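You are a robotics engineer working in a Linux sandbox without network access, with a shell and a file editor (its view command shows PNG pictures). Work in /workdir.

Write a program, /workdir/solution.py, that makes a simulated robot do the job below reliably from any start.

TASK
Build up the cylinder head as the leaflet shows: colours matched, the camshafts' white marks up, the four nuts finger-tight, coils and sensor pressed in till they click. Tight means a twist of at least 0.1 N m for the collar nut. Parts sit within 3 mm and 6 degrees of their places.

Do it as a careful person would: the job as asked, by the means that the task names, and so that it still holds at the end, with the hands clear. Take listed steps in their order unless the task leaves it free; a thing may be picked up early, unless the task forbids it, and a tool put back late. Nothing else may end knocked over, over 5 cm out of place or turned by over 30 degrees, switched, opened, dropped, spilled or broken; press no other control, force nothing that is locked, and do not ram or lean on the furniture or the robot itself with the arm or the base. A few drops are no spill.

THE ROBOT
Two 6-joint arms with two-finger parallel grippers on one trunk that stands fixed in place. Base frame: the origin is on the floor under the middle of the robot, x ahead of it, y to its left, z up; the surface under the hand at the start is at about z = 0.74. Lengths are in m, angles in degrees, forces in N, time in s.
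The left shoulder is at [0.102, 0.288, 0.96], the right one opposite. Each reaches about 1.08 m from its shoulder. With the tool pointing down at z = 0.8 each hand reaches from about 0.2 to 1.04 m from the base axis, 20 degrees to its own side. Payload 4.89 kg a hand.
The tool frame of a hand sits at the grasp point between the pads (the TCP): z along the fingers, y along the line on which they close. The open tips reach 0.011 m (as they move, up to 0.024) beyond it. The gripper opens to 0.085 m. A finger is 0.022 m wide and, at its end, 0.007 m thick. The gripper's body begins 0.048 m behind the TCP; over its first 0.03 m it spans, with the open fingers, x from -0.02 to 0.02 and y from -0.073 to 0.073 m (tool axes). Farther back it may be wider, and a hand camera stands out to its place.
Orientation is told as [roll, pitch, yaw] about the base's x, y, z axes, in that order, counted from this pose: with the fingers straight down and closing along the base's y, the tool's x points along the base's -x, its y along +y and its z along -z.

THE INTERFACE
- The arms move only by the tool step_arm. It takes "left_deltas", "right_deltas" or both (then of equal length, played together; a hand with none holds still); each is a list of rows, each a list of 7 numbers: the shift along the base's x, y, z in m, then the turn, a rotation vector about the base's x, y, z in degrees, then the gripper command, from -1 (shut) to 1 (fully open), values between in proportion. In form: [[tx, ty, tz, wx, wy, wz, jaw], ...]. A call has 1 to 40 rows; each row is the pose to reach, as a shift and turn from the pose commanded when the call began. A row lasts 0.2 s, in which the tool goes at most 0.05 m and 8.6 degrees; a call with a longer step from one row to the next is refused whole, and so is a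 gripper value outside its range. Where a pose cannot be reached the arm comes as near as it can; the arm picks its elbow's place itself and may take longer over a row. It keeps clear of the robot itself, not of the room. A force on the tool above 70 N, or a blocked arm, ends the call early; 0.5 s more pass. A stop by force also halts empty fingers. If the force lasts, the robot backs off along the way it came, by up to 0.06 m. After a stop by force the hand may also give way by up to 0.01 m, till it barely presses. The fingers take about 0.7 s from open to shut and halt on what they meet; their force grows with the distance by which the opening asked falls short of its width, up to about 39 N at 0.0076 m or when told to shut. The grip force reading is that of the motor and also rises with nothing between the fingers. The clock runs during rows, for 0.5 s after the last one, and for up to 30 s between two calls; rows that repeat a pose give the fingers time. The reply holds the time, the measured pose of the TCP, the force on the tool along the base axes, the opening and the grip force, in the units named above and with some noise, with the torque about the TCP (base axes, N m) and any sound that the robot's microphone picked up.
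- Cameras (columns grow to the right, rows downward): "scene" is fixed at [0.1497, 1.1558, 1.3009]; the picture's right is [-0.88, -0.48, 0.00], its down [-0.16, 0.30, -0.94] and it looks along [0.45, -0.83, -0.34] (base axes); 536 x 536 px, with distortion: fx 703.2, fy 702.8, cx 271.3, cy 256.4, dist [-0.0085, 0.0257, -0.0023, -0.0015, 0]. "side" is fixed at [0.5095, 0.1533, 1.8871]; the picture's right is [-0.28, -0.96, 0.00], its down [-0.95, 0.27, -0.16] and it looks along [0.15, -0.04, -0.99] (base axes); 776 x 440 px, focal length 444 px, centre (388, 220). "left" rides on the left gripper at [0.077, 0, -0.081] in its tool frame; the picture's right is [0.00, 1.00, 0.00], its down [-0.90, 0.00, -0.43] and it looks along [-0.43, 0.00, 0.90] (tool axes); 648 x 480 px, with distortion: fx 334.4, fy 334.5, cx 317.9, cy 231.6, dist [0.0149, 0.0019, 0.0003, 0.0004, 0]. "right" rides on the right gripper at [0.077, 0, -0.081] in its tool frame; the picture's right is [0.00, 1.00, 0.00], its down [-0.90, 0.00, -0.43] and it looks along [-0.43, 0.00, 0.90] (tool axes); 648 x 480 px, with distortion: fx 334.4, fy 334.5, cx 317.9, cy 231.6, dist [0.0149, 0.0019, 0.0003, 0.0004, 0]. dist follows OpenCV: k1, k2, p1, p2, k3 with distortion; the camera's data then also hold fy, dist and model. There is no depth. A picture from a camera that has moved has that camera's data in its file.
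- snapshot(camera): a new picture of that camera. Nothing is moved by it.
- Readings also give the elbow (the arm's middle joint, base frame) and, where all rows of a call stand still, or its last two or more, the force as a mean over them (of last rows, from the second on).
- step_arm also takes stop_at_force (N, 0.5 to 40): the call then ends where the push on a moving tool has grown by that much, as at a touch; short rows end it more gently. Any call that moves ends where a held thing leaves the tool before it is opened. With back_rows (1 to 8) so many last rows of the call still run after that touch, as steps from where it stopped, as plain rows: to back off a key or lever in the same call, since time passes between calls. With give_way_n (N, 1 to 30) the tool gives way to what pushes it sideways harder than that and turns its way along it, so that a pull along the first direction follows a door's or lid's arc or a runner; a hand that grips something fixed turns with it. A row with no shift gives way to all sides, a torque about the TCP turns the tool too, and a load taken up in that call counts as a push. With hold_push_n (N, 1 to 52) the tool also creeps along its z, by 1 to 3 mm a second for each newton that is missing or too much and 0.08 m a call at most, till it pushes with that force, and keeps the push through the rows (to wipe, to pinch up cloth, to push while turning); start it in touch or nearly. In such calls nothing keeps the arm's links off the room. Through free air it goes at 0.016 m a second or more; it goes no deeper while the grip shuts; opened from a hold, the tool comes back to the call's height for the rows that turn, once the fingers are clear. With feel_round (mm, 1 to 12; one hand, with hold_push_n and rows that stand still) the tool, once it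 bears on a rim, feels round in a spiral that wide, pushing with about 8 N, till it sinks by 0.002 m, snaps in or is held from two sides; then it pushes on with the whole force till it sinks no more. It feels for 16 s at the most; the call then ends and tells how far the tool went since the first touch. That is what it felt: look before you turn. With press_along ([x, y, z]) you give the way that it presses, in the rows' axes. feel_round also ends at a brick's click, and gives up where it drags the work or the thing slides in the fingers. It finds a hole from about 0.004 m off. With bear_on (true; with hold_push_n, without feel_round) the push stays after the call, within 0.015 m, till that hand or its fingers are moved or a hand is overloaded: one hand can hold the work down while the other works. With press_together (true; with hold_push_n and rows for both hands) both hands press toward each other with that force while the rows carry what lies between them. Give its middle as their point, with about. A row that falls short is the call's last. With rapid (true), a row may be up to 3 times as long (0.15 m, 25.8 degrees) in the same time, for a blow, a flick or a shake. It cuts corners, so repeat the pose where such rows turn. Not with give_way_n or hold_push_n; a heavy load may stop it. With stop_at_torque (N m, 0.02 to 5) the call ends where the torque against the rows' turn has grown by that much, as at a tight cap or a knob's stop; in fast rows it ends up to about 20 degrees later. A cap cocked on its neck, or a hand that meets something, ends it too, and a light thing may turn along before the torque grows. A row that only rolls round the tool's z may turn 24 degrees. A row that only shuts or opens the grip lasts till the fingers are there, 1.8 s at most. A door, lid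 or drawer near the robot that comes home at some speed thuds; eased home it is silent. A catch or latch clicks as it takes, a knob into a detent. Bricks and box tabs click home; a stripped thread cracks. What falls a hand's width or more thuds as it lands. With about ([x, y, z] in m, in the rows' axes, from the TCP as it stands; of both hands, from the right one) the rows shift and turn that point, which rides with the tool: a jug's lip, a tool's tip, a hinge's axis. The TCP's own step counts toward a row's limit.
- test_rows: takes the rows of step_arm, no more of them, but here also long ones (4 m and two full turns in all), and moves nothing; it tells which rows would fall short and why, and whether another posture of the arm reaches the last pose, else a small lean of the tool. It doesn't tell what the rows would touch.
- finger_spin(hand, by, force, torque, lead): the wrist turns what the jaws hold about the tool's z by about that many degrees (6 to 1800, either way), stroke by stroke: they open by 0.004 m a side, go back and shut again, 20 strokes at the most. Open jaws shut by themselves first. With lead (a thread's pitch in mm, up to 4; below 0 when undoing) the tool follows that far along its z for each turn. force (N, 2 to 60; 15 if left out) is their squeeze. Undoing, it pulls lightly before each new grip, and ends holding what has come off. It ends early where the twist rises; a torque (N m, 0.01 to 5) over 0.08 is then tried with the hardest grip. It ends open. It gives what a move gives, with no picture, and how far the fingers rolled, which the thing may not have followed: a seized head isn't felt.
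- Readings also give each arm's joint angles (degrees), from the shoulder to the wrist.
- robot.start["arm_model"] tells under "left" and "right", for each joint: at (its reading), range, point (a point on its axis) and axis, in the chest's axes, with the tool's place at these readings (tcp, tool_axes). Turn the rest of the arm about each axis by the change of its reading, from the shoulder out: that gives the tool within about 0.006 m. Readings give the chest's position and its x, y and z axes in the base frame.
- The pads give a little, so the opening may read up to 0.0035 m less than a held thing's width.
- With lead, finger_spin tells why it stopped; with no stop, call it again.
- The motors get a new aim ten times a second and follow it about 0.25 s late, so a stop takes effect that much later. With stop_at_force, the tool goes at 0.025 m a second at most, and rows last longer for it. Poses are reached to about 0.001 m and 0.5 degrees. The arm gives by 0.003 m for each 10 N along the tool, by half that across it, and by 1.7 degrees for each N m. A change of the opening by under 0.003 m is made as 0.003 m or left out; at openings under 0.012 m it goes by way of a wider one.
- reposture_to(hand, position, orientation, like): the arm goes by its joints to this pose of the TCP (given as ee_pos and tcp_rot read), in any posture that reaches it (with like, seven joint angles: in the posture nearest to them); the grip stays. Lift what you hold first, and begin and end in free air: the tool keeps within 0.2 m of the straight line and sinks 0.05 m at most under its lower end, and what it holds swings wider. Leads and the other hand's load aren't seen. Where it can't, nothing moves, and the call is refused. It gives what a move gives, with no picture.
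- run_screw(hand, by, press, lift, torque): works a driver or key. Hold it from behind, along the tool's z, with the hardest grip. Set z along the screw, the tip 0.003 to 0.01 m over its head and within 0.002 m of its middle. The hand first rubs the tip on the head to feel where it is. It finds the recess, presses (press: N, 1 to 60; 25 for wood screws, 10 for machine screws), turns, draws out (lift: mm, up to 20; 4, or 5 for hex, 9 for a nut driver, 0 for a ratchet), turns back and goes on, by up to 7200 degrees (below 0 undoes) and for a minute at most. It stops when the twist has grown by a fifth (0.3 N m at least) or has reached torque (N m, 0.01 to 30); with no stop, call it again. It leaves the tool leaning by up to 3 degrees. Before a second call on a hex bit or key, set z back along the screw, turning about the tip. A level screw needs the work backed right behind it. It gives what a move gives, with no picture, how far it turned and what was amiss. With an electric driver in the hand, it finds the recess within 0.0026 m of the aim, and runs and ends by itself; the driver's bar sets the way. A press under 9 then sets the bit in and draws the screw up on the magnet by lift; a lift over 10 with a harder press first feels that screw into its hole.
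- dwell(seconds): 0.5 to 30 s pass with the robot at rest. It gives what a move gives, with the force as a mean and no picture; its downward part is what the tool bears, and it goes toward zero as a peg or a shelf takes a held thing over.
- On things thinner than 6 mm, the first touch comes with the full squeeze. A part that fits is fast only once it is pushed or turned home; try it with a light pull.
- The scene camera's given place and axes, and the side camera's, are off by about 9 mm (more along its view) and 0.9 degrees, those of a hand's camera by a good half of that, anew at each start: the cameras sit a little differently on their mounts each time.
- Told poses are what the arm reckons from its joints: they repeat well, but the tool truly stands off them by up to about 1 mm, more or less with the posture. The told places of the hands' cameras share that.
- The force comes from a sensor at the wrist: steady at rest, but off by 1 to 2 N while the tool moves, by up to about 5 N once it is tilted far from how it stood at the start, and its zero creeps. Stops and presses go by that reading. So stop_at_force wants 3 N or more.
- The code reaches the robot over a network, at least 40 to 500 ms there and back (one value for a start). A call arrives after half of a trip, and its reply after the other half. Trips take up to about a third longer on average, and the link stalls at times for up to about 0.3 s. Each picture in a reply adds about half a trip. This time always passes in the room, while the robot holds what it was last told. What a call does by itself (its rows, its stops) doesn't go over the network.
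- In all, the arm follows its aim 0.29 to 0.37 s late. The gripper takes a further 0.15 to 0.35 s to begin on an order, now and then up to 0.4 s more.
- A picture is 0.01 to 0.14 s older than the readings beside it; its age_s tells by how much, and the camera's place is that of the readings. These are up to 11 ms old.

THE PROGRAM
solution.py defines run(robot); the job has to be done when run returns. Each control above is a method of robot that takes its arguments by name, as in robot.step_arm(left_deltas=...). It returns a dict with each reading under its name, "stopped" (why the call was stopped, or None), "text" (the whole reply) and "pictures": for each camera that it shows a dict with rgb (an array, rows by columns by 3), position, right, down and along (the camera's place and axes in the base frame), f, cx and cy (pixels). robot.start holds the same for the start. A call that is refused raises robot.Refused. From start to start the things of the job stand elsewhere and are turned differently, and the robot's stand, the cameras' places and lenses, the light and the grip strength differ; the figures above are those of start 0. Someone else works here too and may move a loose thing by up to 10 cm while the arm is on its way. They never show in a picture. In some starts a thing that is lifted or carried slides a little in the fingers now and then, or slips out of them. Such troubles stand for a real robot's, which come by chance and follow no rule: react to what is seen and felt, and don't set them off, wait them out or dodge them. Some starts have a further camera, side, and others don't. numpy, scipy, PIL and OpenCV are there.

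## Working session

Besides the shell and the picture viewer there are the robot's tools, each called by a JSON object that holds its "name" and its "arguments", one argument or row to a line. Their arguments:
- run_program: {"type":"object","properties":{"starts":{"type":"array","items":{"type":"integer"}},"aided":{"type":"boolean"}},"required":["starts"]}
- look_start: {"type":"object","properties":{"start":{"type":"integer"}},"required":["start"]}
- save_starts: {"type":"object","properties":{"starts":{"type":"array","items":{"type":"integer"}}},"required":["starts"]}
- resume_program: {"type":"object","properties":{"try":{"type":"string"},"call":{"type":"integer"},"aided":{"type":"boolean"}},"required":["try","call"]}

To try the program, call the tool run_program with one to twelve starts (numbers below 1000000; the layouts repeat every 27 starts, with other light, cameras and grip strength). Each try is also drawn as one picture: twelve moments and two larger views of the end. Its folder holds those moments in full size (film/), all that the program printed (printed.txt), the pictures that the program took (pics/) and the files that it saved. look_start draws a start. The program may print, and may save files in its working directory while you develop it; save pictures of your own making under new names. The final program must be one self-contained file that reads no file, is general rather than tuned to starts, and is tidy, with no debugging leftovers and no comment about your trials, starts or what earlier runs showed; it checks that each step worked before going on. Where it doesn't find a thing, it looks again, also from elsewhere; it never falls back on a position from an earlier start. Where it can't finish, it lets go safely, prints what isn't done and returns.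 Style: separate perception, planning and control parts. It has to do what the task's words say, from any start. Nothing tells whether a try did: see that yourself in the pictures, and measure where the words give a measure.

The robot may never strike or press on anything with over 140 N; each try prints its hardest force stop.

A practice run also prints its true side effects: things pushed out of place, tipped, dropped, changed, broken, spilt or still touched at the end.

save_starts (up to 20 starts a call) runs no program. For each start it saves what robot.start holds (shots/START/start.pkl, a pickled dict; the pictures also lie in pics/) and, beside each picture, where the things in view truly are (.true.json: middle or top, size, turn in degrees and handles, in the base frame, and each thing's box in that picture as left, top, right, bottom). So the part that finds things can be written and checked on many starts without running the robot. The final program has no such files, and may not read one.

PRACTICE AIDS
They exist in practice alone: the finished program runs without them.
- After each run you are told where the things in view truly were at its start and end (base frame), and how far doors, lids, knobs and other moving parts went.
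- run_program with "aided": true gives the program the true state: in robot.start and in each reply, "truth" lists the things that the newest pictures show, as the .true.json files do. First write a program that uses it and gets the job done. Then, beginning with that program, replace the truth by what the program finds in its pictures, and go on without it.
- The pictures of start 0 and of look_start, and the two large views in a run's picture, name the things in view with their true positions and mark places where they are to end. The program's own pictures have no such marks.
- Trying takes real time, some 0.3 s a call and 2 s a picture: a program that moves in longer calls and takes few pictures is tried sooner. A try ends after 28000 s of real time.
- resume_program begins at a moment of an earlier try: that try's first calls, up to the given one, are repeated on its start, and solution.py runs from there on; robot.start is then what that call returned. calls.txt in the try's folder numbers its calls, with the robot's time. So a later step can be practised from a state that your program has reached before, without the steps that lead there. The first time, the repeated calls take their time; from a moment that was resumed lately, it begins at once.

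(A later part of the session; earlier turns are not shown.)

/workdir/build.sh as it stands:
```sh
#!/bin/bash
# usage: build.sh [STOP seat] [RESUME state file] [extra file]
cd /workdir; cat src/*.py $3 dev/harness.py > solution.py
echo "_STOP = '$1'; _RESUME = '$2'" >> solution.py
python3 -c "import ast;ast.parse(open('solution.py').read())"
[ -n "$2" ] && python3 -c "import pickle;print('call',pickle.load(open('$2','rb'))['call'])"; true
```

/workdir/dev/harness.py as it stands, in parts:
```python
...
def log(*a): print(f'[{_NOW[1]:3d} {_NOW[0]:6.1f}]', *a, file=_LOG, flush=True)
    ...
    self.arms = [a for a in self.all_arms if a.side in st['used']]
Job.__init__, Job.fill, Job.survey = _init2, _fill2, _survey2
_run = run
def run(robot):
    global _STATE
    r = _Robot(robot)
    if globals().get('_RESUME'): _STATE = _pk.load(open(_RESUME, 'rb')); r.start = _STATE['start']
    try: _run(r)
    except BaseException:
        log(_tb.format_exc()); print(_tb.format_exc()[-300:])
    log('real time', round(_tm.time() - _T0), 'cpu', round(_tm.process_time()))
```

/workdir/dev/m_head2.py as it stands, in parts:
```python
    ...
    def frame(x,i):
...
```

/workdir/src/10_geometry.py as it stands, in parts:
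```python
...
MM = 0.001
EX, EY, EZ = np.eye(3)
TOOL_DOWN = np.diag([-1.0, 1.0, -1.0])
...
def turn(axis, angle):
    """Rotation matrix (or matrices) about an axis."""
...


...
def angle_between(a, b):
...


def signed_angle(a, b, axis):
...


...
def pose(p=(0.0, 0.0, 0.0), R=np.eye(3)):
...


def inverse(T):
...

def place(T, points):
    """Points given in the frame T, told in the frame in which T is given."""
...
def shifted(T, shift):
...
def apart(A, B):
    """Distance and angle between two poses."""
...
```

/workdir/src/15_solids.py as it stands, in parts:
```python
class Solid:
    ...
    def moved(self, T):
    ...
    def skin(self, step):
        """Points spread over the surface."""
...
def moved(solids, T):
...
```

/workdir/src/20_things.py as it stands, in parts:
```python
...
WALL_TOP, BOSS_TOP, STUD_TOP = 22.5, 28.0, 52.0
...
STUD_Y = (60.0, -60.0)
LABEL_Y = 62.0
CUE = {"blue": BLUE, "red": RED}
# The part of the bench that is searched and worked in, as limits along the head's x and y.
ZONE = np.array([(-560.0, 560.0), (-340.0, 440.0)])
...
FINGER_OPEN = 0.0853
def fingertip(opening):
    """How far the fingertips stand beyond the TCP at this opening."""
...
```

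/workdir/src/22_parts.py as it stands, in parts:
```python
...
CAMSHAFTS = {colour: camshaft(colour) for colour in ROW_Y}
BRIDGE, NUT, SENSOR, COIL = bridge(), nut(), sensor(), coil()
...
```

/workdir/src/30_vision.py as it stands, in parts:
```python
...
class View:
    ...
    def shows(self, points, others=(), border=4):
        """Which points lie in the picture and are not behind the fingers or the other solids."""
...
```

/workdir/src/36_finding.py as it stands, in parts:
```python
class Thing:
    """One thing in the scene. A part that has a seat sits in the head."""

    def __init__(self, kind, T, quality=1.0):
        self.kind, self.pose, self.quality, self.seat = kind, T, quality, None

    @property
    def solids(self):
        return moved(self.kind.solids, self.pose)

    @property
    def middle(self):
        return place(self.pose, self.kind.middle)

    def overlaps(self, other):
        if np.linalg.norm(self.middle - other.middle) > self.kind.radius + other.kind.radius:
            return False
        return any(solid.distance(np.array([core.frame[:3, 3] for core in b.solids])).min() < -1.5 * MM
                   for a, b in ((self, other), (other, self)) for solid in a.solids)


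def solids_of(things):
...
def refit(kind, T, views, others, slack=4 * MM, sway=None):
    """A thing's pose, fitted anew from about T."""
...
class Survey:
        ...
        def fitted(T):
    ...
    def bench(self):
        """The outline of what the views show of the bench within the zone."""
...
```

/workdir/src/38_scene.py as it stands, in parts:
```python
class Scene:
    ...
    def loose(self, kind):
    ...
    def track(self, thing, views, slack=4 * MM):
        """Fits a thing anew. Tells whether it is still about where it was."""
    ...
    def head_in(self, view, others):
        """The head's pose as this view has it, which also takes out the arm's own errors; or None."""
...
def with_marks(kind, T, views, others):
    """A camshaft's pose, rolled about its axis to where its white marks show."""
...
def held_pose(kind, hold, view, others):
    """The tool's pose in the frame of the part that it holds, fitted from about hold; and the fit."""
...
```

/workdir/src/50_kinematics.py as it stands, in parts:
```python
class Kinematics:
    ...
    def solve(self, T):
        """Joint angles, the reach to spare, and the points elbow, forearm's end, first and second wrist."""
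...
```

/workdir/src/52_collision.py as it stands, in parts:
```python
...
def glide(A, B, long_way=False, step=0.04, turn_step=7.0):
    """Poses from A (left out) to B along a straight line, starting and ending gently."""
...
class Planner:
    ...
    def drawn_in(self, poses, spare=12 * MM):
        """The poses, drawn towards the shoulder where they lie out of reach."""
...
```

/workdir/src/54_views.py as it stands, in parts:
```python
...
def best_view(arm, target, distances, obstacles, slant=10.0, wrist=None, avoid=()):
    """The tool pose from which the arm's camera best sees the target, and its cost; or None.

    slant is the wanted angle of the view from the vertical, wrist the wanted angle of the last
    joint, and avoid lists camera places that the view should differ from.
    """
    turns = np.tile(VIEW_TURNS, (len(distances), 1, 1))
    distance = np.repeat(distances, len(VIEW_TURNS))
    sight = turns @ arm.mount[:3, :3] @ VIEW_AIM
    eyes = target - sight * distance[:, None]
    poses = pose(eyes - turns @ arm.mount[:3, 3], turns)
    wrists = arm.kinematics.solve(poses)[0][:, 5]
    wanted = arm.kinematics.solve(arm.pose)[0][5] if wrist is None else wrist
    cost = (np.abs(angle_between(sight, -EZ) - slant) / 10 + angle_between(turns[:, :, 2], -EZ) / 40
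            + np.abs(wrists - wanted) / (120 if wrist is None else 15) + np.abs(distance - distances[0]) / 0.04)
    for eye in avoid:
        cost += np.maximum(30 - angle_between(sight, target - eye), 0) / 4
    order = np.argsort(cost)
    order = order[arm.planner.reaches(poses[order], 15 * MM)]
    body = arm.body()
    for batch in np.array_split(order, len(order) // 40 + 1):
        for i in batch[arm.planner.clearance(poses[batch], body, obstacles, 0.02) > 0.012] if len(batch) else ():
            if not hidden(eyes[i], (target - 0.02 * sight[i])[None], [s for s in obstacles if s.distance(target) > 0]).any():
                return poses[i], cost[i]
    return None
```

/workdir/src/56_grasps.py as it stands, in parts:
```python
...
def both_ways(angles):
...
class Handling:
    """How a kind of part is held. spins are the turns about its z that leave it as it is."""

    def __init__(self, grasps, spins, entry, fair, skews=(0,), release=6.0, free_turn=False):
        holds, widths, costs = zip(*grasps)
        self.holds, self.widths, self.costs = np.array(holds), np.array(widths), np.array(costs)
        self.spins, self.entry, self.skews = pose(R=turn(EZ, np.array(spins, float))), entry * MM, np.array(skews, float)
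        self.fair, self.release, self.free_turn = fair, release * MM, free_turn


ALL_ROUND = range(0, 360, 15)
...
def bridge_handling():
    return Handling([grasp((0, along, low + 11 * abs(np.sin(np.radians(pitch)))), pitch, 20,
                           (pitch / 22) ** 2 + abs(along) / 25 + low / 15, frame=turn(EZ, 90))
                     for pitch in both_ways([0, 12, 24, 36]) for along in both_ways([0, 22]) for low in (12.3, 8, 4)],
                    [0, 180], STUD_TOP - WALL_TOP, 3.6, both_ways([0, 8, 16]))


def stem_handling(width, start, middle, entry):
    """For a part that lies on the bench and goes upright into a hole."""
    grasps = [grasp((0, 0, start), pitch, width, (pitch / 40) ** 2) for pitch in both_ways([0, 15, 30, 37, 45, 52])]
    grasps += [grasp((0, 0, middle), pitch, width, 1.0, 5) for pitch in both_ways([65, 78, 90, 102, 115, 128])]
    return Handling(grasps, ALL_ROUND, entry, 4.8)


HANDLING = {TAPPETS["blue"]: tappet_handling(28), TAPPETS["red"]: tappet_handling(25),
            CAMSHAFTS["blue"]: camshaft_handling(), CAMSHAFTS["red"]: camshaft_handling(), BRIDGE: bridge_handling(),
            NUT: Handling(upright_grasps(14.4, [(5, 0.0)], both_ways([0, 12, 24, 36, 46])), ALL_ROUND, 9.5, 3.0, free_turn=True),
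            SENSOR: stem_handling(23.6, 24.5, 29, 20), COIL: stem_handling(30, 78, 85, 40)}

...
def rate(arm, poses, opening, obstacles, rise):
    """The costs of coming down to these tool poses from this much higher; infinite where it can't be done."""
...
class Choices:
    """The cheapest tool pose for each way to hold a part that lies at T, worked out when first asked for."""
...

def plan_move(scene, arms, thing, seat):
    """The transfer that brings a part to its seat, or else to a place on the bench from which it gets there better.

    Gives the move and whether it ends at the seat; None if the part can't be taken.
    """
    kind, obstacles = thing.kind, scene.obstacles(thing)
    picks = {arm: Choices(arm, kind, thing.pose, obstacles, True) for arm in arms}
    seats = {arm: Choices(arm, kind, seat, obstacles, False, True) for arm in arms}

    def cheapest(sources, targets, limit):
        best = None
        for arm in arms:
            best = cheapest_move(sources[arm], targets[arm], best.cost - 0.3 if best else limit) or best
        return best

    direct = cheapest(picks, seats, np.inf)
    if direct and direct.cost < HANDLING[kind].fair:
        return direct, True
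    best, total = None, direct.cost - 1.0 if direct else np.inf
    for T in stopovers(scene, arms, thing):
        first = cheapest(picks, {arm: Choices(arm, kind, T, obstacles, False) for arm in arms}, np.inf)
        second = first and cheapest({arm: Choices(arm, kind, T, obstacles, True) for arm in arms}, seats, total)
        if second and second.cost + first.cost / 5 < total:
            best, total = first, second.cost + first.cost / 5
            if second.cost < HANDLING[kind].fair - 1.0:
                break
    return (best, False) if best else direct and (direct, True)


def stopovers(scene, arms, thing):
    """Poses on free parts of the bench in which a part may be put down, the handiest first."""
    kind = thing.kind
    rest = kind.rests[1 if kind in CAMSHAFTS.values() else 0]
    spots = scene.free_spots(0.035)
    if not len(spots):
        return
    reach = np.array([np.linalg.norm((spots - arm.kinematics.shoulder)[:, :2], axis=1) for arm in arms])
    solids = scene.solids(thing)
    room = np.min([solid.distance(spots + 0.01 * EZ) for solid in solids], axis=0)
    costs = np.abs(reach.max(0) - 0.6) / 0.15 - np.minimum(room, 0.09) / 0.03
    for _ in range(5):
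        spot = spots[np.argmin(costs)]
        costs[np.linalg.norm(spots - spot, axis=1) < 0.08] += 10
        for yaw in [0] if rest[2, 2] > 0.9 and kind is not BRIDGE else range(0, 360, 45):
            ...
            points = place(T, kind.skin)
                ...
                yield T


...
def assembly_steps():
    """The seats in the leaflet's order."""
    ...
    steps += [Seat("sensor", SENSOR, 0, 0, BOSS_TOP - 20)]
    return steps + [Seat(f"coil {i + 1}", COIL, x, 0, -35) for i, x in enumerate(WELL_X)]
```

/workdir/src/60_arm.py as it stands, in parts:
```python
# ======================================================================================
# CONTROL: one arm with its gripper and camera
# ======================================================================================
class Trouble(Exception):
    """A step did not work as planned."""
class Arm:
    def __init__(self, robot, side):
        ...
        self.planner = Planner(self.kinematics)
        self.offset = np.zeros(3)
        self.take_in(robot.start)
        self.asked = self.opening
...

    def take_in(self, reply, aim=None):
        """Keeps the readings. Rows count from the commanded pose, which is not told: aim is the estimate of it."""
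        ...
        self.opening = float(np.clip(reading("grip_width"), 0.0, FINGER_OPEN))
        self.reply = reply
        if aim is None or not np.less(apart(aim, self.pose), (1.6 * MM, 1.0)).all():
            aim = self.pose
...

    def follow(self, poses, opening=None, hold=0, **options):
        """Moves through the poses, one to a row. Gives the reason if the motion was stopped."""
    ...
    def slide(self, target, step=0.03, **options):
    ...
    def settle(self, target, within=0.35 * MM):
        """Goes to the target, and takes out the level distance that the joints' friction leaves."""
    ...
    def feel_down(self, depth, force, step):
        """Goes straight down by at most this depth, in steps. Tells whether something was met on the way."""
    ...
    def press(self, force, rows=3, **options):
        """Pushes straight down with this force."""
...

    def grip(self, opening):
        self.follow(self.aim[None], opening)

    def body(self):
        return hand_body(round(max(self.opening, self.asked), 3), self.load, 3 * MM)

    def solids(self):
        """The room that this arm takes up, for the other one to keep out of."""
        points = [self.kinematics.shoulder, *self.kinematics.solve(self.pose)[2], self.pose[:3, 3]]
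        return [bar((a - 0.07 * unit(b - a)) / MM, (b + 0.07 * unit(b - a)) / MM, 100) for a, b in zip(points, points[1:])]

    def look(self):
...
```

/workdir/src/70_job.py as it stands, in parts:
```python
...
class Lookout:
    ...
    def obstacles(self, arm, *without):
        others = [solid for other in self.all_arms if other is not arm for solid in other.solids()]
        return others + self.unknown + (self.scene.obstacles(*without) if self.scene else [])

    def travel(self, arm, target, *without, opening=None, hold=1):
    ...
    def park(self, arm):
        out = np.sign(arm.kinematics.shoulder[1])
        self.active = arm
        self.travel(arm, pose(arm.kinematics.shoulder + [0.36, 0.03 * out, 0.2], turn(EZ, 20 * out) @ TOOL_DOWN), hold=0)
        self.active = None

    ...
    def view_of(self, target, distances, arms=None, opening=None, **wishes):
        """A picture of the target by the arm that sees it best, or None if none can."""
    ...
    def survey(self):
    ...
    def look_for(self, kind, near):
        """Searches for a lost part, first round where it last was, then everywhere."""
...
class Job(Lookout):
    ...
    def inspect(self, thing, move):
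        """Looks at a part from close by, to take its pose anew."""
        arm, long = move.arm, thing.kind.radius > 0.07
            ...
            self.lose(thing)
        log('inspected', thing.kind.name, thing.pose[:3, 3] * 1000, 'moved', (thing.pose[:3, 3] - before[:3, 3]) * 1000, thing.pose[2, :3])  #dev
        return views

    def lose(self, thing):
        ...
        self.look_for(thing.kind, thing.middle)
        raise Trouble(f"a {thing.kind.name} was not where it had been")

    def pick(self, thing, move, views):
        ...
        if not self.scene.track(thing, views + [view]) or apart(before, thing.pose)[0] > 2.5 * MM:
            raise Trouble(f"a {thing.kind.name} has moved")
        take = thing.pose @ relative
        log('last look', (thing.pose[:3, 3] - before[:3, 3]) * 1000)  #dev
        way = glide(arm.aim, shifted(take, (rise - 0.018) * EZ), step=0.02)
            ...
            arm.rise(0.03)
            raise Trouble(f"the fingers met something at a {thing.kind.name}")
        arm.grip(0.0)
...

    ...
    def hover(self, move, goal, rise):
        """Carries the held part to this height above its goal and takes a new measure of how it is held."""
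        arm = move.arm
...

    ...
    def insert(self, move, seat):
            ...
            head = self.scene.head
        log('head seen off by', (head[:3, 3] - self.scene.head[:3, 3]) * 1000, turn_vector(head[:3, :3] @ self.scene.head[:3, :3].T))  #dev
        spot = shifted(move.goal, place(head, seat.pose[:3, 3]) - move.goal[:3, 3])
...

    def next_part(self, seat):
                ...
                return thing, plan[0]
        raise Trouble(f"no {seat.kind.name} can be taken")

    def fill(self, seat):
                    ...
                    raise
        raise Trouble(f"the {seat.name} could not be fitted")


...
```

View /workdir/pics/sc.png

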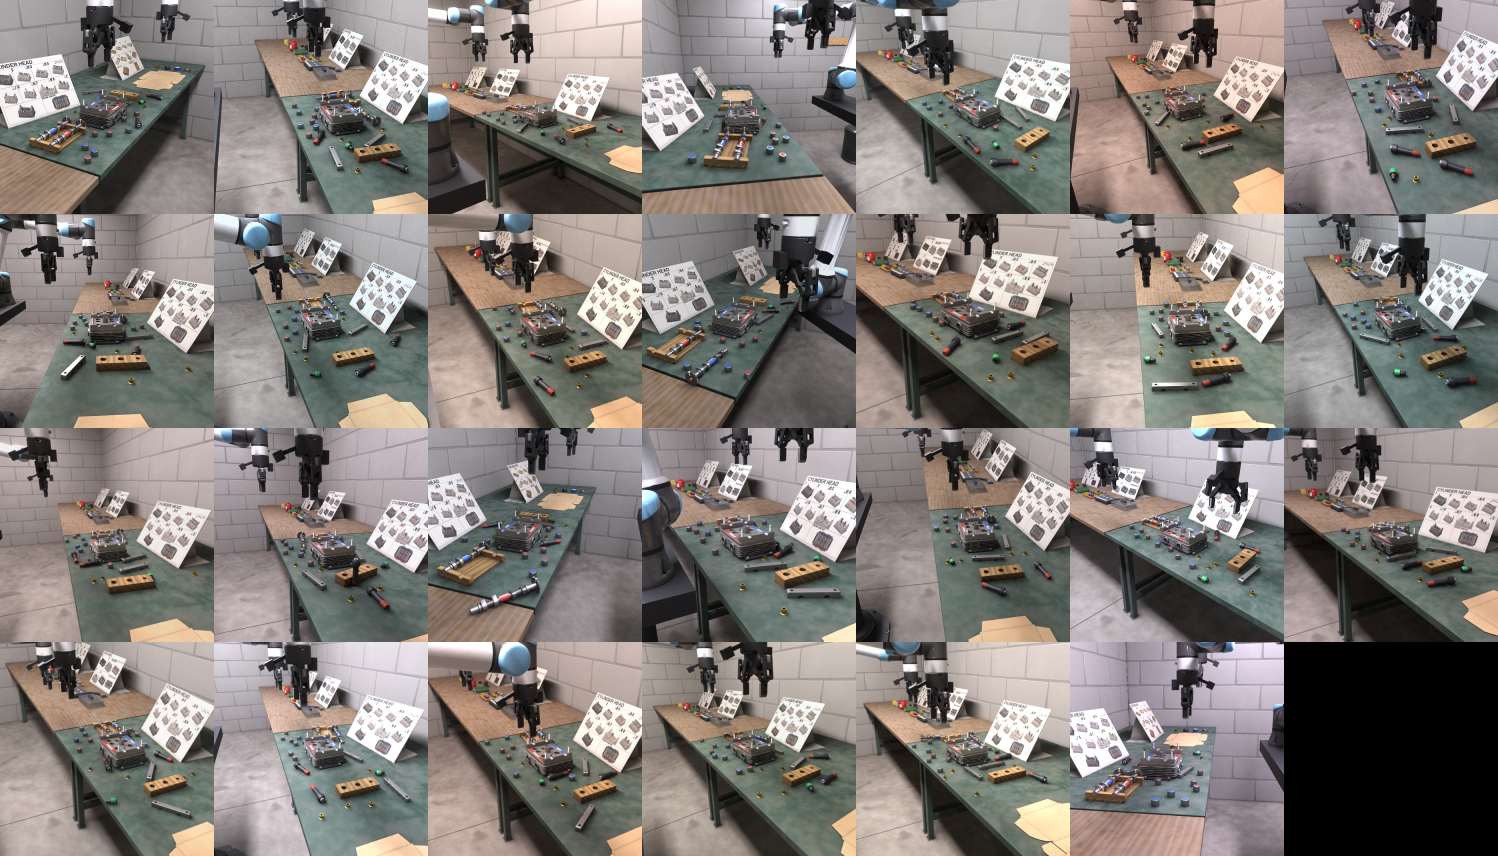

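```bash
cd /workdir && python3 - <<'E'
s=open('src/70_job.py').read()
i=s.index('# ======================================================================================\n# CONTROL: the assembly')
s=s[:i]
s=s.replace('''        out = np.sign(arm.kinematics.shoulder[1])
        self.active = arm
        self.travel(arm, pose(arm.kinematics.shoulder + [0.36, 0.03 * out, 0.2], turn(EZ, 20 * out) @ TOOL_DOWN), hold=0)
''','''        self.active = arm
        self.travel(arm, arm.parking, hold=0)
''').replace("other.solids()]","other.solids(other.pose)]")
open('src/70_lookout.py','w').write(s)
import os; os.remove('src/70_job.py')

s=open('src/60_arm.py').read()
s=s.replace('''        self.offset = np.zeros(3)
''','''        outward = turn(EZ, 45 * np.sign(self.kinematics.shoulder[1]))
        self.parking = pose(self.kinematics.shoulder + outward @ [0.38, 0, 0.22], outward @ TOOL_DOWN)
        self.offset, self.clicked = np.zeros(3), False
''')
s=s.replace('''    def solids(self):
        """The room that this arm takes up, for the other one to keep out of."""
        points = [self.kinematics.shoulder, *self.kinematics.solve(self.pose)[2], self.pose[:3, 3]]
''','''    def solids(self, T):
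        """The room that this arm takes up with its tool at T, for the other one to keep out of."""
        points = [self.kinematics.shoulder, *self.kinematics.solve(T)[2], T[:3, 3]]
''')
s=s.replace('''        self.reply = reply
''','''        self.clicked |= any(sound in str(reply.get("heard")) for sound in ("snap", "click"))
        self.reply = reply  #dev
''')
s=s.replace('''    def grip(self, opening):''','''    def spin(self, angle, **options):
        """Turns what the fingers hold, stroke by stroke. Gives how far, and whether the twist stopped it."""
        reply = self.robot.finger_spin(hand=self.side, by=angle, lead=np.sign(angle) * THREAD_PITCH / MM, **options)
        self.take_in(reply)
        self.asked = self.opening
        return reply["fingers rolled"], reply["stopped"]

    def grip(self, opening):''')
open('src/60_arm.py','w').write(s)

s=open('src/20_things.py').read()
s=s.replace("LABEL_Y = 62.0\n","LABEL_Y = 62.0\nTHREAD_PITCH = 1.25 * MM\n")
open('src/20_things.py','w').write(s)

s=open('src/56_grasps.py').read()
s=s.replace("COIL, x, 0, -35)","COIL, x, 0, -29)").replace("stem_handling(30, 78, 85, 40)","stem_handling(30, 78, 85, 29)")
s=s.replace('''    kind, obstacles = thing.kind, scene.obstacles(thing)
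    picks = {arm: Choices(arm, kind, thing.pose, obstacles, True) for arm in arms}
    seats = {arm: Choices(arm, kind, seat, obstacles, False, True) for arm in arms}
''','''    kind = thing.kind

    def choices(T, taking, seated=False):
        return {arm: Choices(arm, kind, T, surroundings(scene, arms, arm, thing), taking, seated) for arm in arms}

    picks, seats = choices(thing.pose, True), choices(seat, False, True)
''').replace("{arm: Choices(arm, kind, T, obstacles, False) for arm in arms}","choices(T, False)").replace("{arm: Choices(arm, kind, T, obstacles, True) for arm in arms}","choices(T, True)")
s=s.replace('''def plan_move(''','''def surroundings(scene, arms, arm, *without):
    """What an arm has to keep clear of while the other one is parked."""
    return scene.obstacles(*without) + [solid for other in arms if other is not arm for solid in other.solids(other.parking)]


def plan_press(scene, arms, thing):
    """The arm and its tool pose with the shut fingertips on top of a part that sits home; or None."""
    top = place(scene.head @ thing.seat.pose, (thing.kind.skin[:, 2].max() + fingertip(0.0)) * EZ)
    poses = pose(top, turn(EZ, np.array(ALL_ROUND, float)) @ TOOL_DOWN)
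    for arm in arms:
        costs = rate(arm, poses, 0.0, surroundings(scene, arms, arm, thing), 0.02)
        if np.isfinite(costs.min()):
            return arm, poses[np.argmin(costs + np.abs(arm.kinematics.solve(poses)[0][:, 5] - arm.wrist) / 400)]
    return None


def plan_move(''')
open('src/56_grasps.py','w').write(s)
s=open('src/60_arm.py').read()
s=s.replace('''    def body(self):''','''    @property
    def wrist(self):
        return self.kinematics.solve(self.pose)[0][5]

    def body(self):''')
open('src/60_arm.py','w').write(s)
s=open('src/54_views.py').read()
s=s.replace("arm.kinematics.solve(arm.pose)[0][5] if wrist is None","arm.wrist if wrist is None")
open('src/54_views.py','w').write(s)
E
cat > src/80_job.py <<'E'
# ======================================================================================
# CONTROL: taking, carrying and placing parts
# ======================================================================================

class Handler(Lookout):
    """Takes parts and puts them down. held is the part in the hand, and hold the tool's pose in that part's frame."""

    def __init__(self, robot):
        super().__init__(robot)
        self.held, self.hold, self.width = None, None, None

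    def inspect(self, thing, move):
        """Looks at a part from close by, to take its pose anew."""
        arm, long = move.arm, thing.kind.radius > 0.07
        wrist = arm.kinematics.solve(move.take)[0][5]
        views = []
        for slant in (10, 35) if thing.kind in CAMSHAFTS.values() else (10,):
            views += filter(None, [self.view_of(thing.middle, (0.23, 0.27, 0.32) if long else (0.19, 0.23, 0.28, 0.33), [arm], FINGER_OPEN,
                                                slant=slant, wrist=wrist, avoid=[view.eye for view in views])])
        before = thing.pose  #dev
        if views and not self.scene.track(thing, views):
            self.lose(thing)
        log('inspected', thing.kind.name, thing.pose[:3, 3] * 1000, 'moved', (thing.pose[:3, 3] - before[:3, 3]) * 1000, thing.pose[2, :3])  #dev
        return views

    def lose(self, thing):
        self.scene.things.remove(thing)
        self.look_for(thing.kind, thing.middle)
        raise Trouble(f"a {thing.kind.name} was not where it had been")

    def pick(self, thing, move, views):
        arm, relative = move.arm, inverse(thing.pose) @ move.take
        top = place(thing.pose, thing.kind.skin)[:, 2].max()
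        rise = top + 0.022 - place(move.take, fingertip(move.width) * EZ)[2]
        self.travel(arm, arm.planner.drawn_in(shifted(move.take, rise * EZ), 4 * MM), opening=move.opening)
        before = thing.pose
        view = arm.look()
        if view.shows(thing.middle[None], self.scene.solids(thing))[0] and not self.scene.track(thing, [view]):
            self.lose(thing)
        if not self.scene.track(thing, views + [view]) or apart(before, thing.pose)[0] > 2.5 * MM:
            raise Trouble(f"a {thing.kind.name} has moved")
        take = thing.pose @ relative
        log('last look', (thing.pose[:3, 3] - before[:3, 3]) * 1000)  #dev
        way = glide(arm.aim, shifted(take, (rise - 0.018) * EZ), step=0.02)
        if arm.follow(np.concatenate([way, glide(way[-1], take, step=0.005)]), stop_at_force=5):
            arm.rise(0.03)
            raise Trouble(f"the fingers met something at a {thing.kind.name}")
        arm.grip(0.0)
        self.held, self.hold, self.width, thing.seat = thing, move.hold, move.width, None
        arm.load = tuple(moved(thing.kind.solids, inverse(self.hold)))
        self.check_grip()
        arm.rise(0.035, 0.012)
        self.check_grip()

    def check_grip(self):
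        """Makes sure that the part is in the fingers as meant; else lets go and looks for it."""
        arm, thing = self.active, self.held
        if not -4 * MM < arm.opening - self.width < 2 * MM:
            log('GRIP', arm.opening, self.width)  #dev
            self.let_go(max(self.width, arm.opening) + 6 * MM)
            self.lose(thing)

    def let_go(self, opening):
        arm = self.active
        self.held.pose = arm.pose @ inverse(self.hold)
        arm.grip(opening)
        self.held, arm.load = None, ()
        arm.rise(0.045)

    def hover(self, goal, rise):
        """Carries the held part to this height above its goal and takes a new measure of how it is held."""
        arm = self.active
        self.travel(arm, shifted(goal @ self.hold, rise * EZ), self.held)
        self.check_grip()
        view = arm.look()
        hold, fit = held_pose(self.held.kind, self.hold, view, ())
        log('in hand', fit.x, 'q', round(fit.quality, 2), fit.count, 'doubt', fit.doubt)  #dev
        if fit.quality > 0.35:
            self.hold = hold
            arm.load = tuple(moved(self.held.kind.solids, inverse(hold)))
        return view

    def put_down(self, goal):
        arm = self.active
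        self.hover(goal, 0.02)
        arm.slide(shifted(goal @ self.hold, 0.006 * EZ))
        arm.feel_down(0.012, 3.5, 1.2 * MM)
        self.let_go(self.width + HANDLING[self.held.kind].release)

    def free_hand(self):
        """After a mishap, puts a part that is still held down on the bench."""
        if self.held:
            self.active.grip(0.0)
            self.check_grip()
            self.put_down(plan_put_down(self.scene, self.arms, self.active, self.held, self.hold, self.width))


# ======================================================================================
# CONTROL: the assembly
# ======================================================================================

NUT_TWIST = 0.25
PRESS_FORCES = (18, 28, 38, 50)


class Job(Handler):
    def lower_into(self, seat, goal):
        """Lowers the held part into its seat as far as it goes without force. Gives the tool's pose for the part at home."""
        arm, thing, handling = self.active, self.held, HANDLING[seat.kind]
        for _ in range(3):
            view = self.hover(goal, handling.entry + 0.008)
            head = self.scene.head_in(view, moved(thing.kind.solids, arm.pose @ inverse(self.hold)) + solids_of(t for t in self.scene.things if t is not thing))
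            log('head seen off by', head is not None and (head[:3, 3] - self.scene.head[:3, 3]) * 1000)  #dev
            head = self.scene.head if head is None else head
            home = shifted(goal, place(head, seat.pose[:3, 3]) - goal[:3, 3]) @ self.hold
            arm.settle(shifted(home, (handling.entry + 0.003) * EZ))
            arm.feel_down(handling.entry + 0.007, handling.push, 2 * MM)
            self.check_grip()
            log('lowered', (arm.pose[:3, 3] - home[:3, 3]) * 1000, arm.force)  #dev
            if arm.pose[2, 3] - home[2, 3] > handling.stand:
                arm.press(10, feel_round=2.5)
                self.check_grip()
                log('FELT ROUND', (arm.pose[:3, 3] - home[:3, 3]) * 1000, arm.force)  #dev
            if arm.pose[2, 3] - home[2, 3] < handling.stand:
                return home
            arm.rise(handling.entry + 0.008 - (arm.pose[2, 3] - home[2, 3]))
        raise Trouble(f"the {seat.name} does not go in")

    def screw_down(self, home):
        arm, rolled = self.active, 0.0
        while rolled < 3000:
            angle, stopped = arm.spin(1200, torque=NUT_TWIST)
            rolled += max(angle, 100)
            if stopped:
                break
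        log('spun', rolled, stopped, (arm.pose[:3, 3] - home[:3, 3]) * 1000)  #dev

    def press_home(self, thing):
        """Presses on top of a part with the shut fingers till it clicks."""
        plan = plan_press(self.scene, sorted(self.arms, key=lambda arm: arm is not self.active), thing)
        if plan is None:
            raise Trouble(f"the {thing.seat.name} can't be pressed")
        arm, home = plan
        self.travel(arm, shifted(home, 0.014 * EZ), opening=0.0)
        arm.feel_down(0.018, 4, 2 * MM)
        log('touched', (arm.pose[:3, 3] - home[:3, 3]) * 1000)  #dev
        for force in PRESS_FORCES:
            arm.press(force)
            if arm.clicked:
                break
        log('pressed', force, arm.clicked, (arm.pose[:3, 3] - home[:3, 3]) * 1000)  #dev
        arm.rise(0.05)

    def insert(self, seat, goal):
        arm, thing = self.active, self.held
        arm.clicked = False
        home = self.lower_into(seat, goal)
        if seat.kind is NUT:
            self.screw_down(home)
        self.let_go(self.width + HANDLING[seat.kind].release)
        thing.pose, thing.seat = goal, seat
        if seat.kind in (SENSOR, COIL):
            self.press_home(thing)
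        view = self.active.look()
        fit = refit(thing.kind, thing.pose, [view], self.scene.solids(thing), sway=2.0)
        log('seated', (fit.pose[:3, 3] - thing.pose[:3, 3]) * 1000, round(angle_between(fit.pose[:3, 2], goal[:3, 2]), 1), round(fit.quality, 2), fit.count)  #dev
        if thing.kind in CAMSHAFTS.values(): log('roll', signed_angle(EZ, with_marks(thing.kind, fit.pose, [view], self.scene.solids(thing))[:3, 0], goal[:3, 2]))  #dev

    def next_part(self, seat):
        """The loose part of the seat's kind that is best taken next, with its move."""
        plans = []
        for thing in sorted(self.scene.loose(seat.kind), key=lambda thing: np.linalg.norm(thing.middle - self.scene.head[:3, 3])):
            plan = plan_move(self.scene, self.arms, thing, self.scene.head @ seat.pose)
            if plan and plan[1]:
                return thing, plan[0]
            plans += [(thing, plan[0])] if plan else []
        if not plans:
            raise Trouble(f"no {seat.kind.name} can be taken")
        return plans[0]

    def fill(self, seat):
        for _ in range(8):
            try:
                self.free_hand()
                thing, move = self.next_part(seat)
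                views = self.inspect(thing, move)
                plan = plan_move(self.scene, self.arms, thing, self.scene.head @ seat.pose)
                if plan:
                    move, final = plan
                    log('==', seat.name, move.arm.side, 'cost', round(move.cost, 1), 'final', final, 'lean', round(angle_between(move.take[:3, 2], -EZ)))  #dev
                    self.pick(thing, move, views)
                    if final:
                        return self.insert(seat, move.goal)
                    self.put_down(move.goal)
            except Trouble as trouble:
                log('TROUBLE', trouble)  #dev
        raise Trouble(f"the {seat.name} could not be fitted")


def run(robot):
    job = Job(robot)
    job.survey()
    for seat in assembly_steps():
        job.fill(seat)
    job.park(job.active)


E
python3 - <<'E'
s=open('/workdir/src/56_grasps.py').read()
s=s.replace('''    """How a kind of part is held. spins are the turns about its z that leave it as it is."""

    def __init__(self, grasps, spins, entry, fair, skews=(0,), release=6.0, free_turn=False):''','''    """How a kind of part is held and fitted.

    spins are the turns about its z that leave it as it is, and skews the angles by which the pads may
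    meet it askew. It enters its seat from entry mm above, under a push in N, and is in once it stands
    less than stand mm above. A move that costs more than fair is better made by way of the bench.
    """

    def __init__(self, grasps, spins, entry, fair, skews=(0,), release=6.0, push=8.0, stand=2.0, free_turn=False):''')
s=s.replace("self.fair, self.release, self.free_turn = fair, release * MM, free_turn","self.fair, self.release, self.push, self.stand, self.free_turn = fair, release * MM, push, stand * MM, free_turn")
s=s.replace("STUD_TOP - WALL_TOP, 3.6, both_ways([0, 8, 16]))","STUD_TOP - WALL_TOP, 3.6, both_ways([0, 8, 16]), push=6.0, stand=2.5)")
s=s.replace("return Handling(grasps, ALL_ROUND, entry, 4.8)","return Handling(grasps, ALL_ROUND, entry, 4.8, push=6.0, stand=4.0)")
s=s.replace("ALL_ROUND, 9.5, 3.0, free_turn=True)","ALL_ROUND, 9.5, 3.0,\n                          push=4.0, stand=8.7, free_turn=True)")
s=s.replace('''def stopovers(''','''def plan_put_down(scene, arms, arm, thing, hold, width):
    """A pose on the bench in which the arm can leave the part as it holds it."""
    handling, obstacles = HANDLING[thing.kind], surroundings(scene, arms, arm, thing)
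    for T in stopovers(scene, [arm], thing):
        poses = T @ handling.spins
        costs = rate(arm, poses @ hold, width + handling.release, obstacles, 0.02)
        if np.isfinite(costs.min()):
            return poses[np.argmin(costs)]
    return None


def stopovers(''')
open('/workdir/src/56_grasps.py','w').write(s)
s=open('/workdir/dev/harness.py').read()
s=s.replace("Job.__init__, Job.fill","""_spin = Job.screw_down; _SPUN = [0]
def _spin2(self, home):
    _SPUN[0] += 1
    if _SPUN[0] <= int(globals().get('_SPINS') or 4): return _spin(self, home)
    self.active.spin(150); log('spin skipped'); return True
Job.screw_down = _spin2
Job.__init__, Job.fill""").replace("print(_tb.format_exc()[-300:])","print(_tb.format_exc()[-100:])")
open('/workdir/dev/harness.py','w').write(s)
s=open('/workdir/build.sh').read()
s=s.replace("_RESUME = '$2'\"","_RESUME = '$2'; _SPINS = '$SPINS'\"")
open('/workdir/build.sh','w').write(s)
E
./build.sh "blue tappet 1"
```

```text
(no output)
```

{"name": "run_program", "arguments": {
  "starts": [5,6,9,11,12,18]
}}

```text
start 5: the program ran to its end; ended at 109 s after 43 calls; force stops 0; side effects: none; picture: runs/012_start5/film.png
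truly, at the start (base frame, m): red-dot tappet middle [0.531, 0.283, 0.752], turned -36.0 degrees; red-dot tappet middle [0.545, 0.071, 0.752], turned 105.0 degrees; red-dot tappet middle [0.535, 0.134, 0.752], turned 128.0 degrees; red-dot tappet middle [0.894, 0.047, 0.752], turned 60.0 degrees; red-band camshaft middle [0.747, 0.232, 0.771], turned -95.0 degrees; blue-dot tappet middle [0.964, 0.143, 0.752], turned 55.0 degrees; blue-dot tappet middle [0.515, 0.01, 0.752], turned -111.0 degrees; blue-dot tappet middle [0.588, 0.27, 0.752], turned 179.0 degrees; blue-dot tappet middle [0.618, 0.139, 0.752], turned 61.0 degrees; blue-band camshaft middle [0.818, 0.225, 0.771], turned -95.0 degrees; bearing bridge middle [0.665, -0.43, 0.75], turned 88.0 degrees; bearing bridge middle [0.575, -0.085, 0.75], turned 136.0 degrees; collar nut middle [0.567, -0.173, 0.747], turned -107.0 degrees; collar nut middle [0.615, -0.309, 0.747], turned 158.0 degrees; collar nut middle [0.768, -0.215, 0.747], turned 72.0 degrees; collar nut middle [0.97, -0.368, 0.747], turned 33.0 degrees
truly, at the end (base frame, m): red-dot tappet middle [0.531, 0.283, 0.752], turned -36.0 degrees; red-dot tappet middle [0.545, 0.071, 0.752], turned 105.0 degrees; red-dot tappet middle [0.535, 0.134, 0.752], turned 128.0 degrees; red-dot tappet middle [0.894, 0.047, 0.752], turned 60.0 degrees; red-band camshaft middle [0.747, 0.232, 0.771], turned -95.0 degrees; blue-dot tappet middle [0.964, 0.143, 0.752], turned 55.0 degrees; blue-dot tappet middle [0.515, 0.01, 0.752], turned -111.0 degrees; blue-dot tappet middle [0.588, 0.27, 0.752], turned 179.0 degrees; blue-dot tappet middle [0.618, 0.139, 0.752], turned 61.0 degrees; blue-band camshaft middle [0.818, 0.225, 0.771], turned -95.0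 degrees; bearing bridge middle [0.665, -0.43, 0.75], turned 88.0 degrees; bearing bridge middle [0.575, -0.085, 0.75], turned 136.0 degrees; collar nut middle [0.567, -0.173, 0.747], turned -107.0 degrees; collar nut middle [0.615, -0.309, 0.747], turned 158.0 degrees; collar nut middle [0.768, -0.215, 0.747], turned 72.0 degrees; collar nut middle [0.97, -0.368, 0.747], turned 33.0 degrees
mExit('stop')
                                            ^^^^^^^^^^^^^^^^^^^^^^^^
SystemExit: stop

start 6: the program ran to its end; ended at 171 s after 64 calls; force stops 0; side effects: none; picture: runs/012_start6/film.png
truly, at the start (base frame, m): red-dot tappet middle [0.584, 0.158, 0.752], turned 138.0 degrees; red-dot tappet middle [0.575, 0.084, 0.752], turned -138.0 degrees; red-dot tappet middle [0.503, 0.187, 0.752], turned -126.0 degrees; red-dot tappet middle [0.868, -0.01, 0.752], turned 93.0 degrees; red-band camshaft middle [0.821, 0.237, 0.771], turned -91.0 degrees; blue-dot tappet middle [0.682, 0.159, 0.752], turned 23.0 degrees; blue-dot tappet middle [0.579, -0.011, 0.752], turned -150.0 degrees; blue-dot tappet middle [0.657, 0.29, 0.752], turned 37.0 degrees; blue-dot tappet middle [0.577, 0.271, 0.752], turned 21.0 degrees; blue-band camshaft middle [0.892, 0.236, 0.771], turned -91.0 degrees; bearing bridge middle [0.635, -0.2, 0.75], turned -103.0 degrees; bearing bridge middle [0.883, -0.152, 0.75], turned -23.0 degrees; collar nut middle [0.581, -0.442, 0.747], turned -88.0 degrees; collar nut middle [0.723, -0.256, 0.747], turned 172.0 degrees; collar nut middle [0.573, -0.13, 0.747], turned -88.0 degrees; collar nut middle [0.608, -0.09, 0.747], turned -35.0 degrees
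truly, at the end (base frame, m): red-dot tappet middle [0.584, 0.158, 0.752], turned 138.0 degrees; red-dot tappet middle [0.575, 0.084, 0.752], turned -138.0 degrees; red-dot tappet middle [0.503, 0.187, 0.752], turned -126.0 degrees; red-dot tappet middle [0.868, -0.01, 0.752], turned 93.0 degrees; red-band camshaft middle [0.821, 0.237, 0.771], turned -91.0 degrees; blue-dot tappet middle [0.682, 0.159, 0.752], turned 23.0 degrees; blue-dot tappet middle [0.579, -0.011, 0.752], turned -150.0 degrees; blue-dot tappet middle [0.657, 0.29, 0.752], turned 37.0 degrees; blue-dot tappet middle [0.577, 0.271, 0.752], turned 21.0 degrees; blue-band camshaft middle [0.892, 0.236, 0.771], turned -91.0 degrees; bearing bridge middle [0.635, -0.2, 0.75], turned -103.0 degrees; bearing bridge middle [0.883, -0.152, 0.75], turned -23.0 degrees; collar nut middle [0.581, -0.442, 0.747], turned -88.0 degrees; collar nut middle [0.723, -0.256, 0.747], turned 172.0 degrees; collar nut middle [0.573, -0.13, 0.747], turned -88.0 degrees; collar nut middle [0.608, -0.09, 0.747], turned -35.0 degrees
mExit('stop')
                                            ^^^^^^^^^^^^^^^^^^^^^^^^
SystemExit: stop

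start 9: the program ran to its end; ended at 103 s after 43 calls; force stops 0; side effects: none; picture: runs/012_start9/film.png
truly, at the start (base frame, m): red-dot tappet middle [0.587, 0.41, 0.752], turned 161.0 degrees; red-dot tappet middle [0.604, 0.05, 0.752], turned 9.0 degrees; red-dot tappet middle [0.664, 0.314, 0.752], turned -147.0 degrees; red-dot tappet middle [0.529, 0.155, 0.752], turned 53.0 degrees; red-band camshaft middle [0.913, 0.269, 0.759], turned -92.0 degrees; blue-dot tappet middle [0.526, 0.026, 0.752], turned 130.0 degrees; blue-dot tappet middle [0.586, 0.177, 0.752], turned -160.0 degrees; blue-dot tappet middle [0.671, 0.366, 0.752], turned 134.0 degrees; blue-dot tappet middle [0.899, -0.069, 0.752], turned -156.0 degrees; blue-band camshaft middle [0.825, 0.273, 0.771], turned -92.0 degrees; bearing bridge middle [0.873, -0.185, 0.75], turned 90.0 degrees; bearing bridge middle [0.846, 0.038, 0.75], turned -170.0 degrees; collar nut middle [0.714, -0.221, 0.747], turned 125.0 degrees; collar nut middle [0.719, -0.366, 0.747], turned 98.0 degrees; collar nut middle [0.655, -0.411, 0.747], turned 60.0 degrees; collar nut middle [0.768, -0.164, 0.747], turned 113.0 degrees
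truly, at the end (base frame, m): red-dot tappet middle [0.587, 0.41, 0.752], turned 161.0 degrees; red-dot tappet middle [0.604, 0.05, 0.752], turned 9.0 degrees; red-dot tappet middle [0.664, 0.314, 0.752], turned -147.0 degrees; red-dot tappet middle [0.529, 0.155, 0.752], turned 53.0 degrees; red-band camshaft middle [0.913, 0.269, 0.759], turned -92.0 degrees; blue-dot tappet middle [0.526, 0.026, 0.752], turned 130.0 degrees; blue-dot tappet middle [0.586, 0.177, 0.752], turned -160.0 degrees; blue-dot tappet middle [0.671, 0.366, 0.752], turned 134.0 degrees; blue-dot tappet middle [0.899, -0.069, 0.752], turned -156.0 degrees; blue-band camshaft middle [0.825, 0.273, 0.771], turned -92.0 degrees; bearing bridge middle [0.873, -0.185, 0.75], turned 90.0 degrees; bearing bridge middle [0.846, 0.038, 0.75], turned -170.0 degrees; collar nut middle [0.714, -0.221, 0.747], turned 125.0 degrees; collar nut middle [0.719, -0.366, 0.747], turned 98.0 degrees; collar nut middle [0.655, -0.411, 0.747], turned 60.0 degrees; collar nut middle [0.768, -0.164, 0.747], turned 113.0 degrees
mExit('stop')
                                            ^^^^^^^^^^^^^^^^^^^^^^^^
SystemExit: stop

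start 11: the program ran to its end; ended at 148 s after 56 calls; force stops 0; side effects: none; picture: runs/012_start11/film.png
truly, at the start (base frame, m): red-dot tappet middle [0.618, 0.139, 0.752], turned -130.0 degrees; red-dot tappet middle [0.617, 0.083, 0.752], turned 83.0 degrees; red-dot tappet middle [0.638, 0.407, 0.752], turned 70.0 degrees; red-dot tappet middle [0.9, 0.022, 0.752], turned 83.0 degrees; red-band camshaft middle [0.778, 0.316, 0.771], turned -97.0 degrees; blue-dot tappet middle [0.619, 0.295, 0.752], turned 87.0 degrees; blue-dot tappet middle [0.623, 0.208, 0.752], turned -116.0 degrees; blue-dot tappet middle [0.605, 0.342, 0.752], turned 103.0 degrees; blue-dot tappet middle [0.838, -0.014, 0.752], turned 179.0 degrees; blue-band camshaft middle [0.85, 0.307, 0.771], turned -97.0 degrees; bearing bridge middle [0.763, -0.158, 0.75], turned -92.0 degrees; bearing bridge middle [0.839, -0.231, 0.75], turned -86.0 degrees; collar nut middle [0.539, -0.316, 0.747], turned -34.0 degrees; collar nut middle [0.594, -0.339, 0.747], turned 149.0 degrees; collar nut middle [0.542, 0.032, 0.747], turned -28.0 degrees; collar nut middle [0.536, -0.02, 0.747], turned -114.0 degrees
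truly, at the end (base frame, m): red-dot tappet middle [0.618, 0.139, 0.752], turned -130.0 degrees; red-dot tappet middle [0.617, 0.083, 0.752], turned 83.0 degrees; red-dot tappet middle [0.638, 0.407, 0.752], turned 70.0 degrees; red-dot tappet middle [0.9, 0.022, 0.752], turned 83.0 degrees; red-band camshaft middle [0.778, 0.316, 0.771], turned -97.0 degrees; blue-dot tappet middle [0.619, 0.295, 0.752], turned 87.0 degrees; blue-dot tappet middle [0.623, 0.208, 0.752], turned -116.0 degrees; blue-dot tappet middle [0.605, 0.342, 0.752], turned 103.0 degrees; blue-dot tappet middle [0.838, -0.014, 0.752], turned 179.0 degrees; blue-band camshaft middle [0.85, 0.307, 0.771], turned -97.0 degrees; bearing bridge middle [0.763, -0.158, 0.75], turned -92.0 degrees; bearing bridge middle [0.839, -0.231, 0.75], turned -86.0 degrees; collar nut middle [0.539, -0.316, 0.747], turned -34.0 degrees; collar nut middle [0.594, -0.339, 0.747], turned 149.0 degrees; collar nut middle [0.542, 0.032, 0.747], turned -28.0 degrees; collar nut middle [0.536, -0.02, 0.747], turned -114.0 degrees
mExit('stop')
                                            ^^^^^^^^^^^^^^^^^^^^^^^^
SystemExit: stop

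start 12: the program ran to its end; ended at 100 s after 43 calls; force stops 0; side effects: none; picture: runs/012_start12/film.png
truly, at the start (base frame, m): red-dot tappet middle [0.911, -0.012, 0.752], turned 169.0 degrees; red-dot tappet middle [0.673, 0.271, 0.752], turned -6.0 degrees; red-dot tappet middle [0.661, 0.154, 0.752], turned -166.0 degrees; red-dot tappet middle [0.621, 0.256, 0.752], turned -29.0 degrees; red-band camshaft middle [0.804, 0.242, 0.771], turned -90.0 degrees; blue-dot tappet middle [0.712, 0.365, 0.752], turned -20.0 degrees; blue-dot tappet middle [0.967, 0.049, 0.752], turned -32.0 degrees; blue-dot tappet middle [0.936, -0.073, 0.752], turned 135.0 degrees; blue-dot tappet middle [0.957, 0.189, 0.752], turned -50.0 degrees; blue-band camshaft middle [0.876, 0.242, 0.771], turned -90.0 degrees; bearing bridge middle [0.629, 0.017, 0.75], turned 11.0 degrees; bearing bridge middle [0.645, -0.44, 0.75], turned 83.0 degrees; collar nut middle [0.632, -0.128, 0.747], turned -66.0 degrees; collar nut middle [0.749, -0.197, 0.747], turned 30.0 degrees; collar nut middle [0.827, -0.236, 0.747], turned -172.0 degrees; collar nut middle [0.622, -0.202, 0.747], turned -113.0 degrees
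truly, at the end (base frame, m): red-dot tappet middle [0.911, -0.012, 0.752], turned 169.0 degrees; red-dot tappet middle [0.673, 0.271, 0.752], turned -6.0 degrees; red-dot tappet middle [0.661, 0.154, 0.752], turned -166.0 degrees; red-dot tappet middle [0.621, 0.256, 0.752], turned -29.0 degrees; red-band camshaft middle [0.804, 0.242, 0.771], turned -90.0 degrees; blue-dot tappet middle [0.712, 0.365, 0.752], turned -20.0 degrees; blue-dot tappet middle [0.967, 0.049, 0.752], turned -32.0 degrees; blue-dot tappet middle [0.936, -0.073, 0.752], turned 135.0 degrees; blue-dot tappet middle [0.957, 0.189, 0.752], turned -50.0 degrees; blue-band camshaft middle [0.876, 0.242, 0.771], turned -90.0 degrees; bearing bridge middle [0.629, 0.017, 0.75], turned 11.0 degrees; bearing bridge middle [0.645, -0.44, 0.75], turned 83.0 degrees; collar nut middle [0.632, -0.128, 0.747], turned -66.0 degrees; collar nut middle [0.749, -0.197, 0.747], turned 30.0 degrees; collar nut middle [0.827, -0.236, 0.747], turned -172.0 degrees; collar nut middle [0.622, -0.202, 0.747], turned -113.0 degrees
mExit('stop')
                                            ^^^^^^^^^^^^^^^^^^^^^^^^
SystemExit: stop

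start 18: the program ran to its end; ended at 117 s after 45 calls; force stops 0; side effects: none; picture: runs/012_start18/film.png
truly, at the start (base frame, m): red-dot tappet middle [0.629, 0.1, 0.752], turned -86.0 degrees; red-dot tappet middle [0.632, -0.012, 0.752], turned -7.0 degrees; red-dot tappet middle [0.693, 0.141, 0.752], turned -35.0 degrees; red-dot tappet middle [0.643, -0.17, 0.752], turned 3.0 degrees; red-band camshaft middle [0.805, 0.135, 0.771], turned -86.0 degrees; blue-dot tappet middle [0.639, 0.166, 0.752], turned -10.0 degrees; blue-dot tappet middle [0.904, -0.017, 0.752], turned -77.0 degrees; blue-dot tappet middle [0.572, 0.014, 0.752], turned -3.0 degrees; blue-dot tappet middle [0.697, 0.038, 0.752], turned -114.0 degrees; blue-band camshaft middle [0.877, 0.141, 0.771], turned -86.0 degrees; bearing bridge middle [0.783, -0.315, 0.75], turned 84.0 degrees; bearing bridge middle [0.906, -0.178, 0.75], turned 171.0 degrees; collar nut middle [0.597, -0.306, 0.747], turned 58.0 degrees; collar nut middle [0.967, -0.3, 0.747], turned 84.0 degrees; collar nut middle [0.901, -0.295, 0.747], turned -91.0 degrees; collar nut middle [0.659, -0.306, 0.747], turned -53.0 degrees
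truly, at the end (base frame, m): red-dot tappet middle [0.629, 0.1, 0.752], turned -86.0 degrees; red-dot tappet middle [0.632, -0.012, 0.752], turned -7.0 degrees; red-dot tappet middle [0.693, 0.141, 0.752], turned -35.0 degrees; red-dot tappet middle [0.643, -0.17, 0.752], turned 3.0 degrees; red-band camshaft middle [0.805, 0.135, 0.771], turned -86.0 degrees; blue-dot tappet middle [0.639, 0.166, 0.752], turned -10.0 degrees; blue-dot tappet middle [0.904, -0.017, 0.752], turned -77.0 degrees; blue-dot tappet middle [0.572, 0.014, 0.752], turned -3.0 degrees; blue-dot tappet middle [0.697, 0.038, 0.752], turned -114.0 degrees; blue-band camshaft middle [0.877, 0.141, 0.771], turned -86.0 degrees; bearing bridge middle [0.783, -0.315, 0.75], turned 84.0 degrees; bearing bridge middle [0.906, -0.178, 0.75], turned 171.0 degrees; collar nut middle [0.597, -0.306, 0.747], turned 58.0 degrees; collar nut middle [0.967, -0.3, 0.747], turned 84.0 degrees; collar nut middle [0.901, -0.295, 0.747], turned -91.0 degrees; collar nut middle [0.659, -0.306, 0.747], turned -53.0 degrees
mExit('stop')
                                            ^^^^^^^^^^^^^^^^^^^^^^^^
SystemExit: stop
```

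```bash
cd /workdir; grep -H 'found\|real time\|Error\|Trouble' runs/012_*/log.txt | cut -c1-250
```

```text
runs/012_start11/log.txt:[ 56  147.8] found all head [715.23  24.52 806.31] [array([ 0.09, -0.04,  0.38]), array([-0.09,  0.04, -0.38])]
runs/012_start11/log.txt:[ 56  147.8] real time 129 cpu 17
runs/012_start12/log.txt:[ 43  100.2] found all head [765.29 -25.82 805.52] [array([ 0.29, -0.65, -0.21]), array([-0.29,  0.65,  0.21])]
runs/012_start12/log.txt:[ 43  100.2] real time 94 cpu 9
runs/012_start18/log.txt:[ 45  116.2] found all head [ 765.03 -125.27  805.7 ] [array([ 0.15, -0.23,  0.2 ]), array([-0.15,  0.23, -0.2 ])]
runs/012_start18/log.txt:[ 45  116.2] real time 94 cpu 9
runs/012_start5/log.txt:[ 43  108.1] found all head [715.01 -24.92 805.81] [array([ 0.06, -0.07,  0.21]), array([-0.06,  0.07, -0.21])]
runs/012_start5/log.txt:[ 43  108.1] real time 89 cpu 10
runs/012_start6/log.txt:[ 64  170.4] found all head [714.62 -25.04 805.47] [array([ 0.08, -0.31, -0.44]), array([-0.08,  0.31,  0.44])]
runs/012_start6/log.txt:[ 64  170.4] real time 138 cpu 14
runs/012_start9/log.txt:[ 43  102.0] found all head [715.44  24.99 806.56] [array([0.41, 0.17, 0.26]), array([-0.41, -0.17, -0.26])]
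runs/012_start9/log.txt:[ 43  102.0] real time 95 cpu 10
```

```bash
cd /workdir && sed -i "s/print(_tb.format_exc()\[-100:\])/print(_tb.format_exc().strip().split(chr(10))[-1])/" dev/harness.py && ./build.sh "blue tappet 1"
```

```text
(no output)
```

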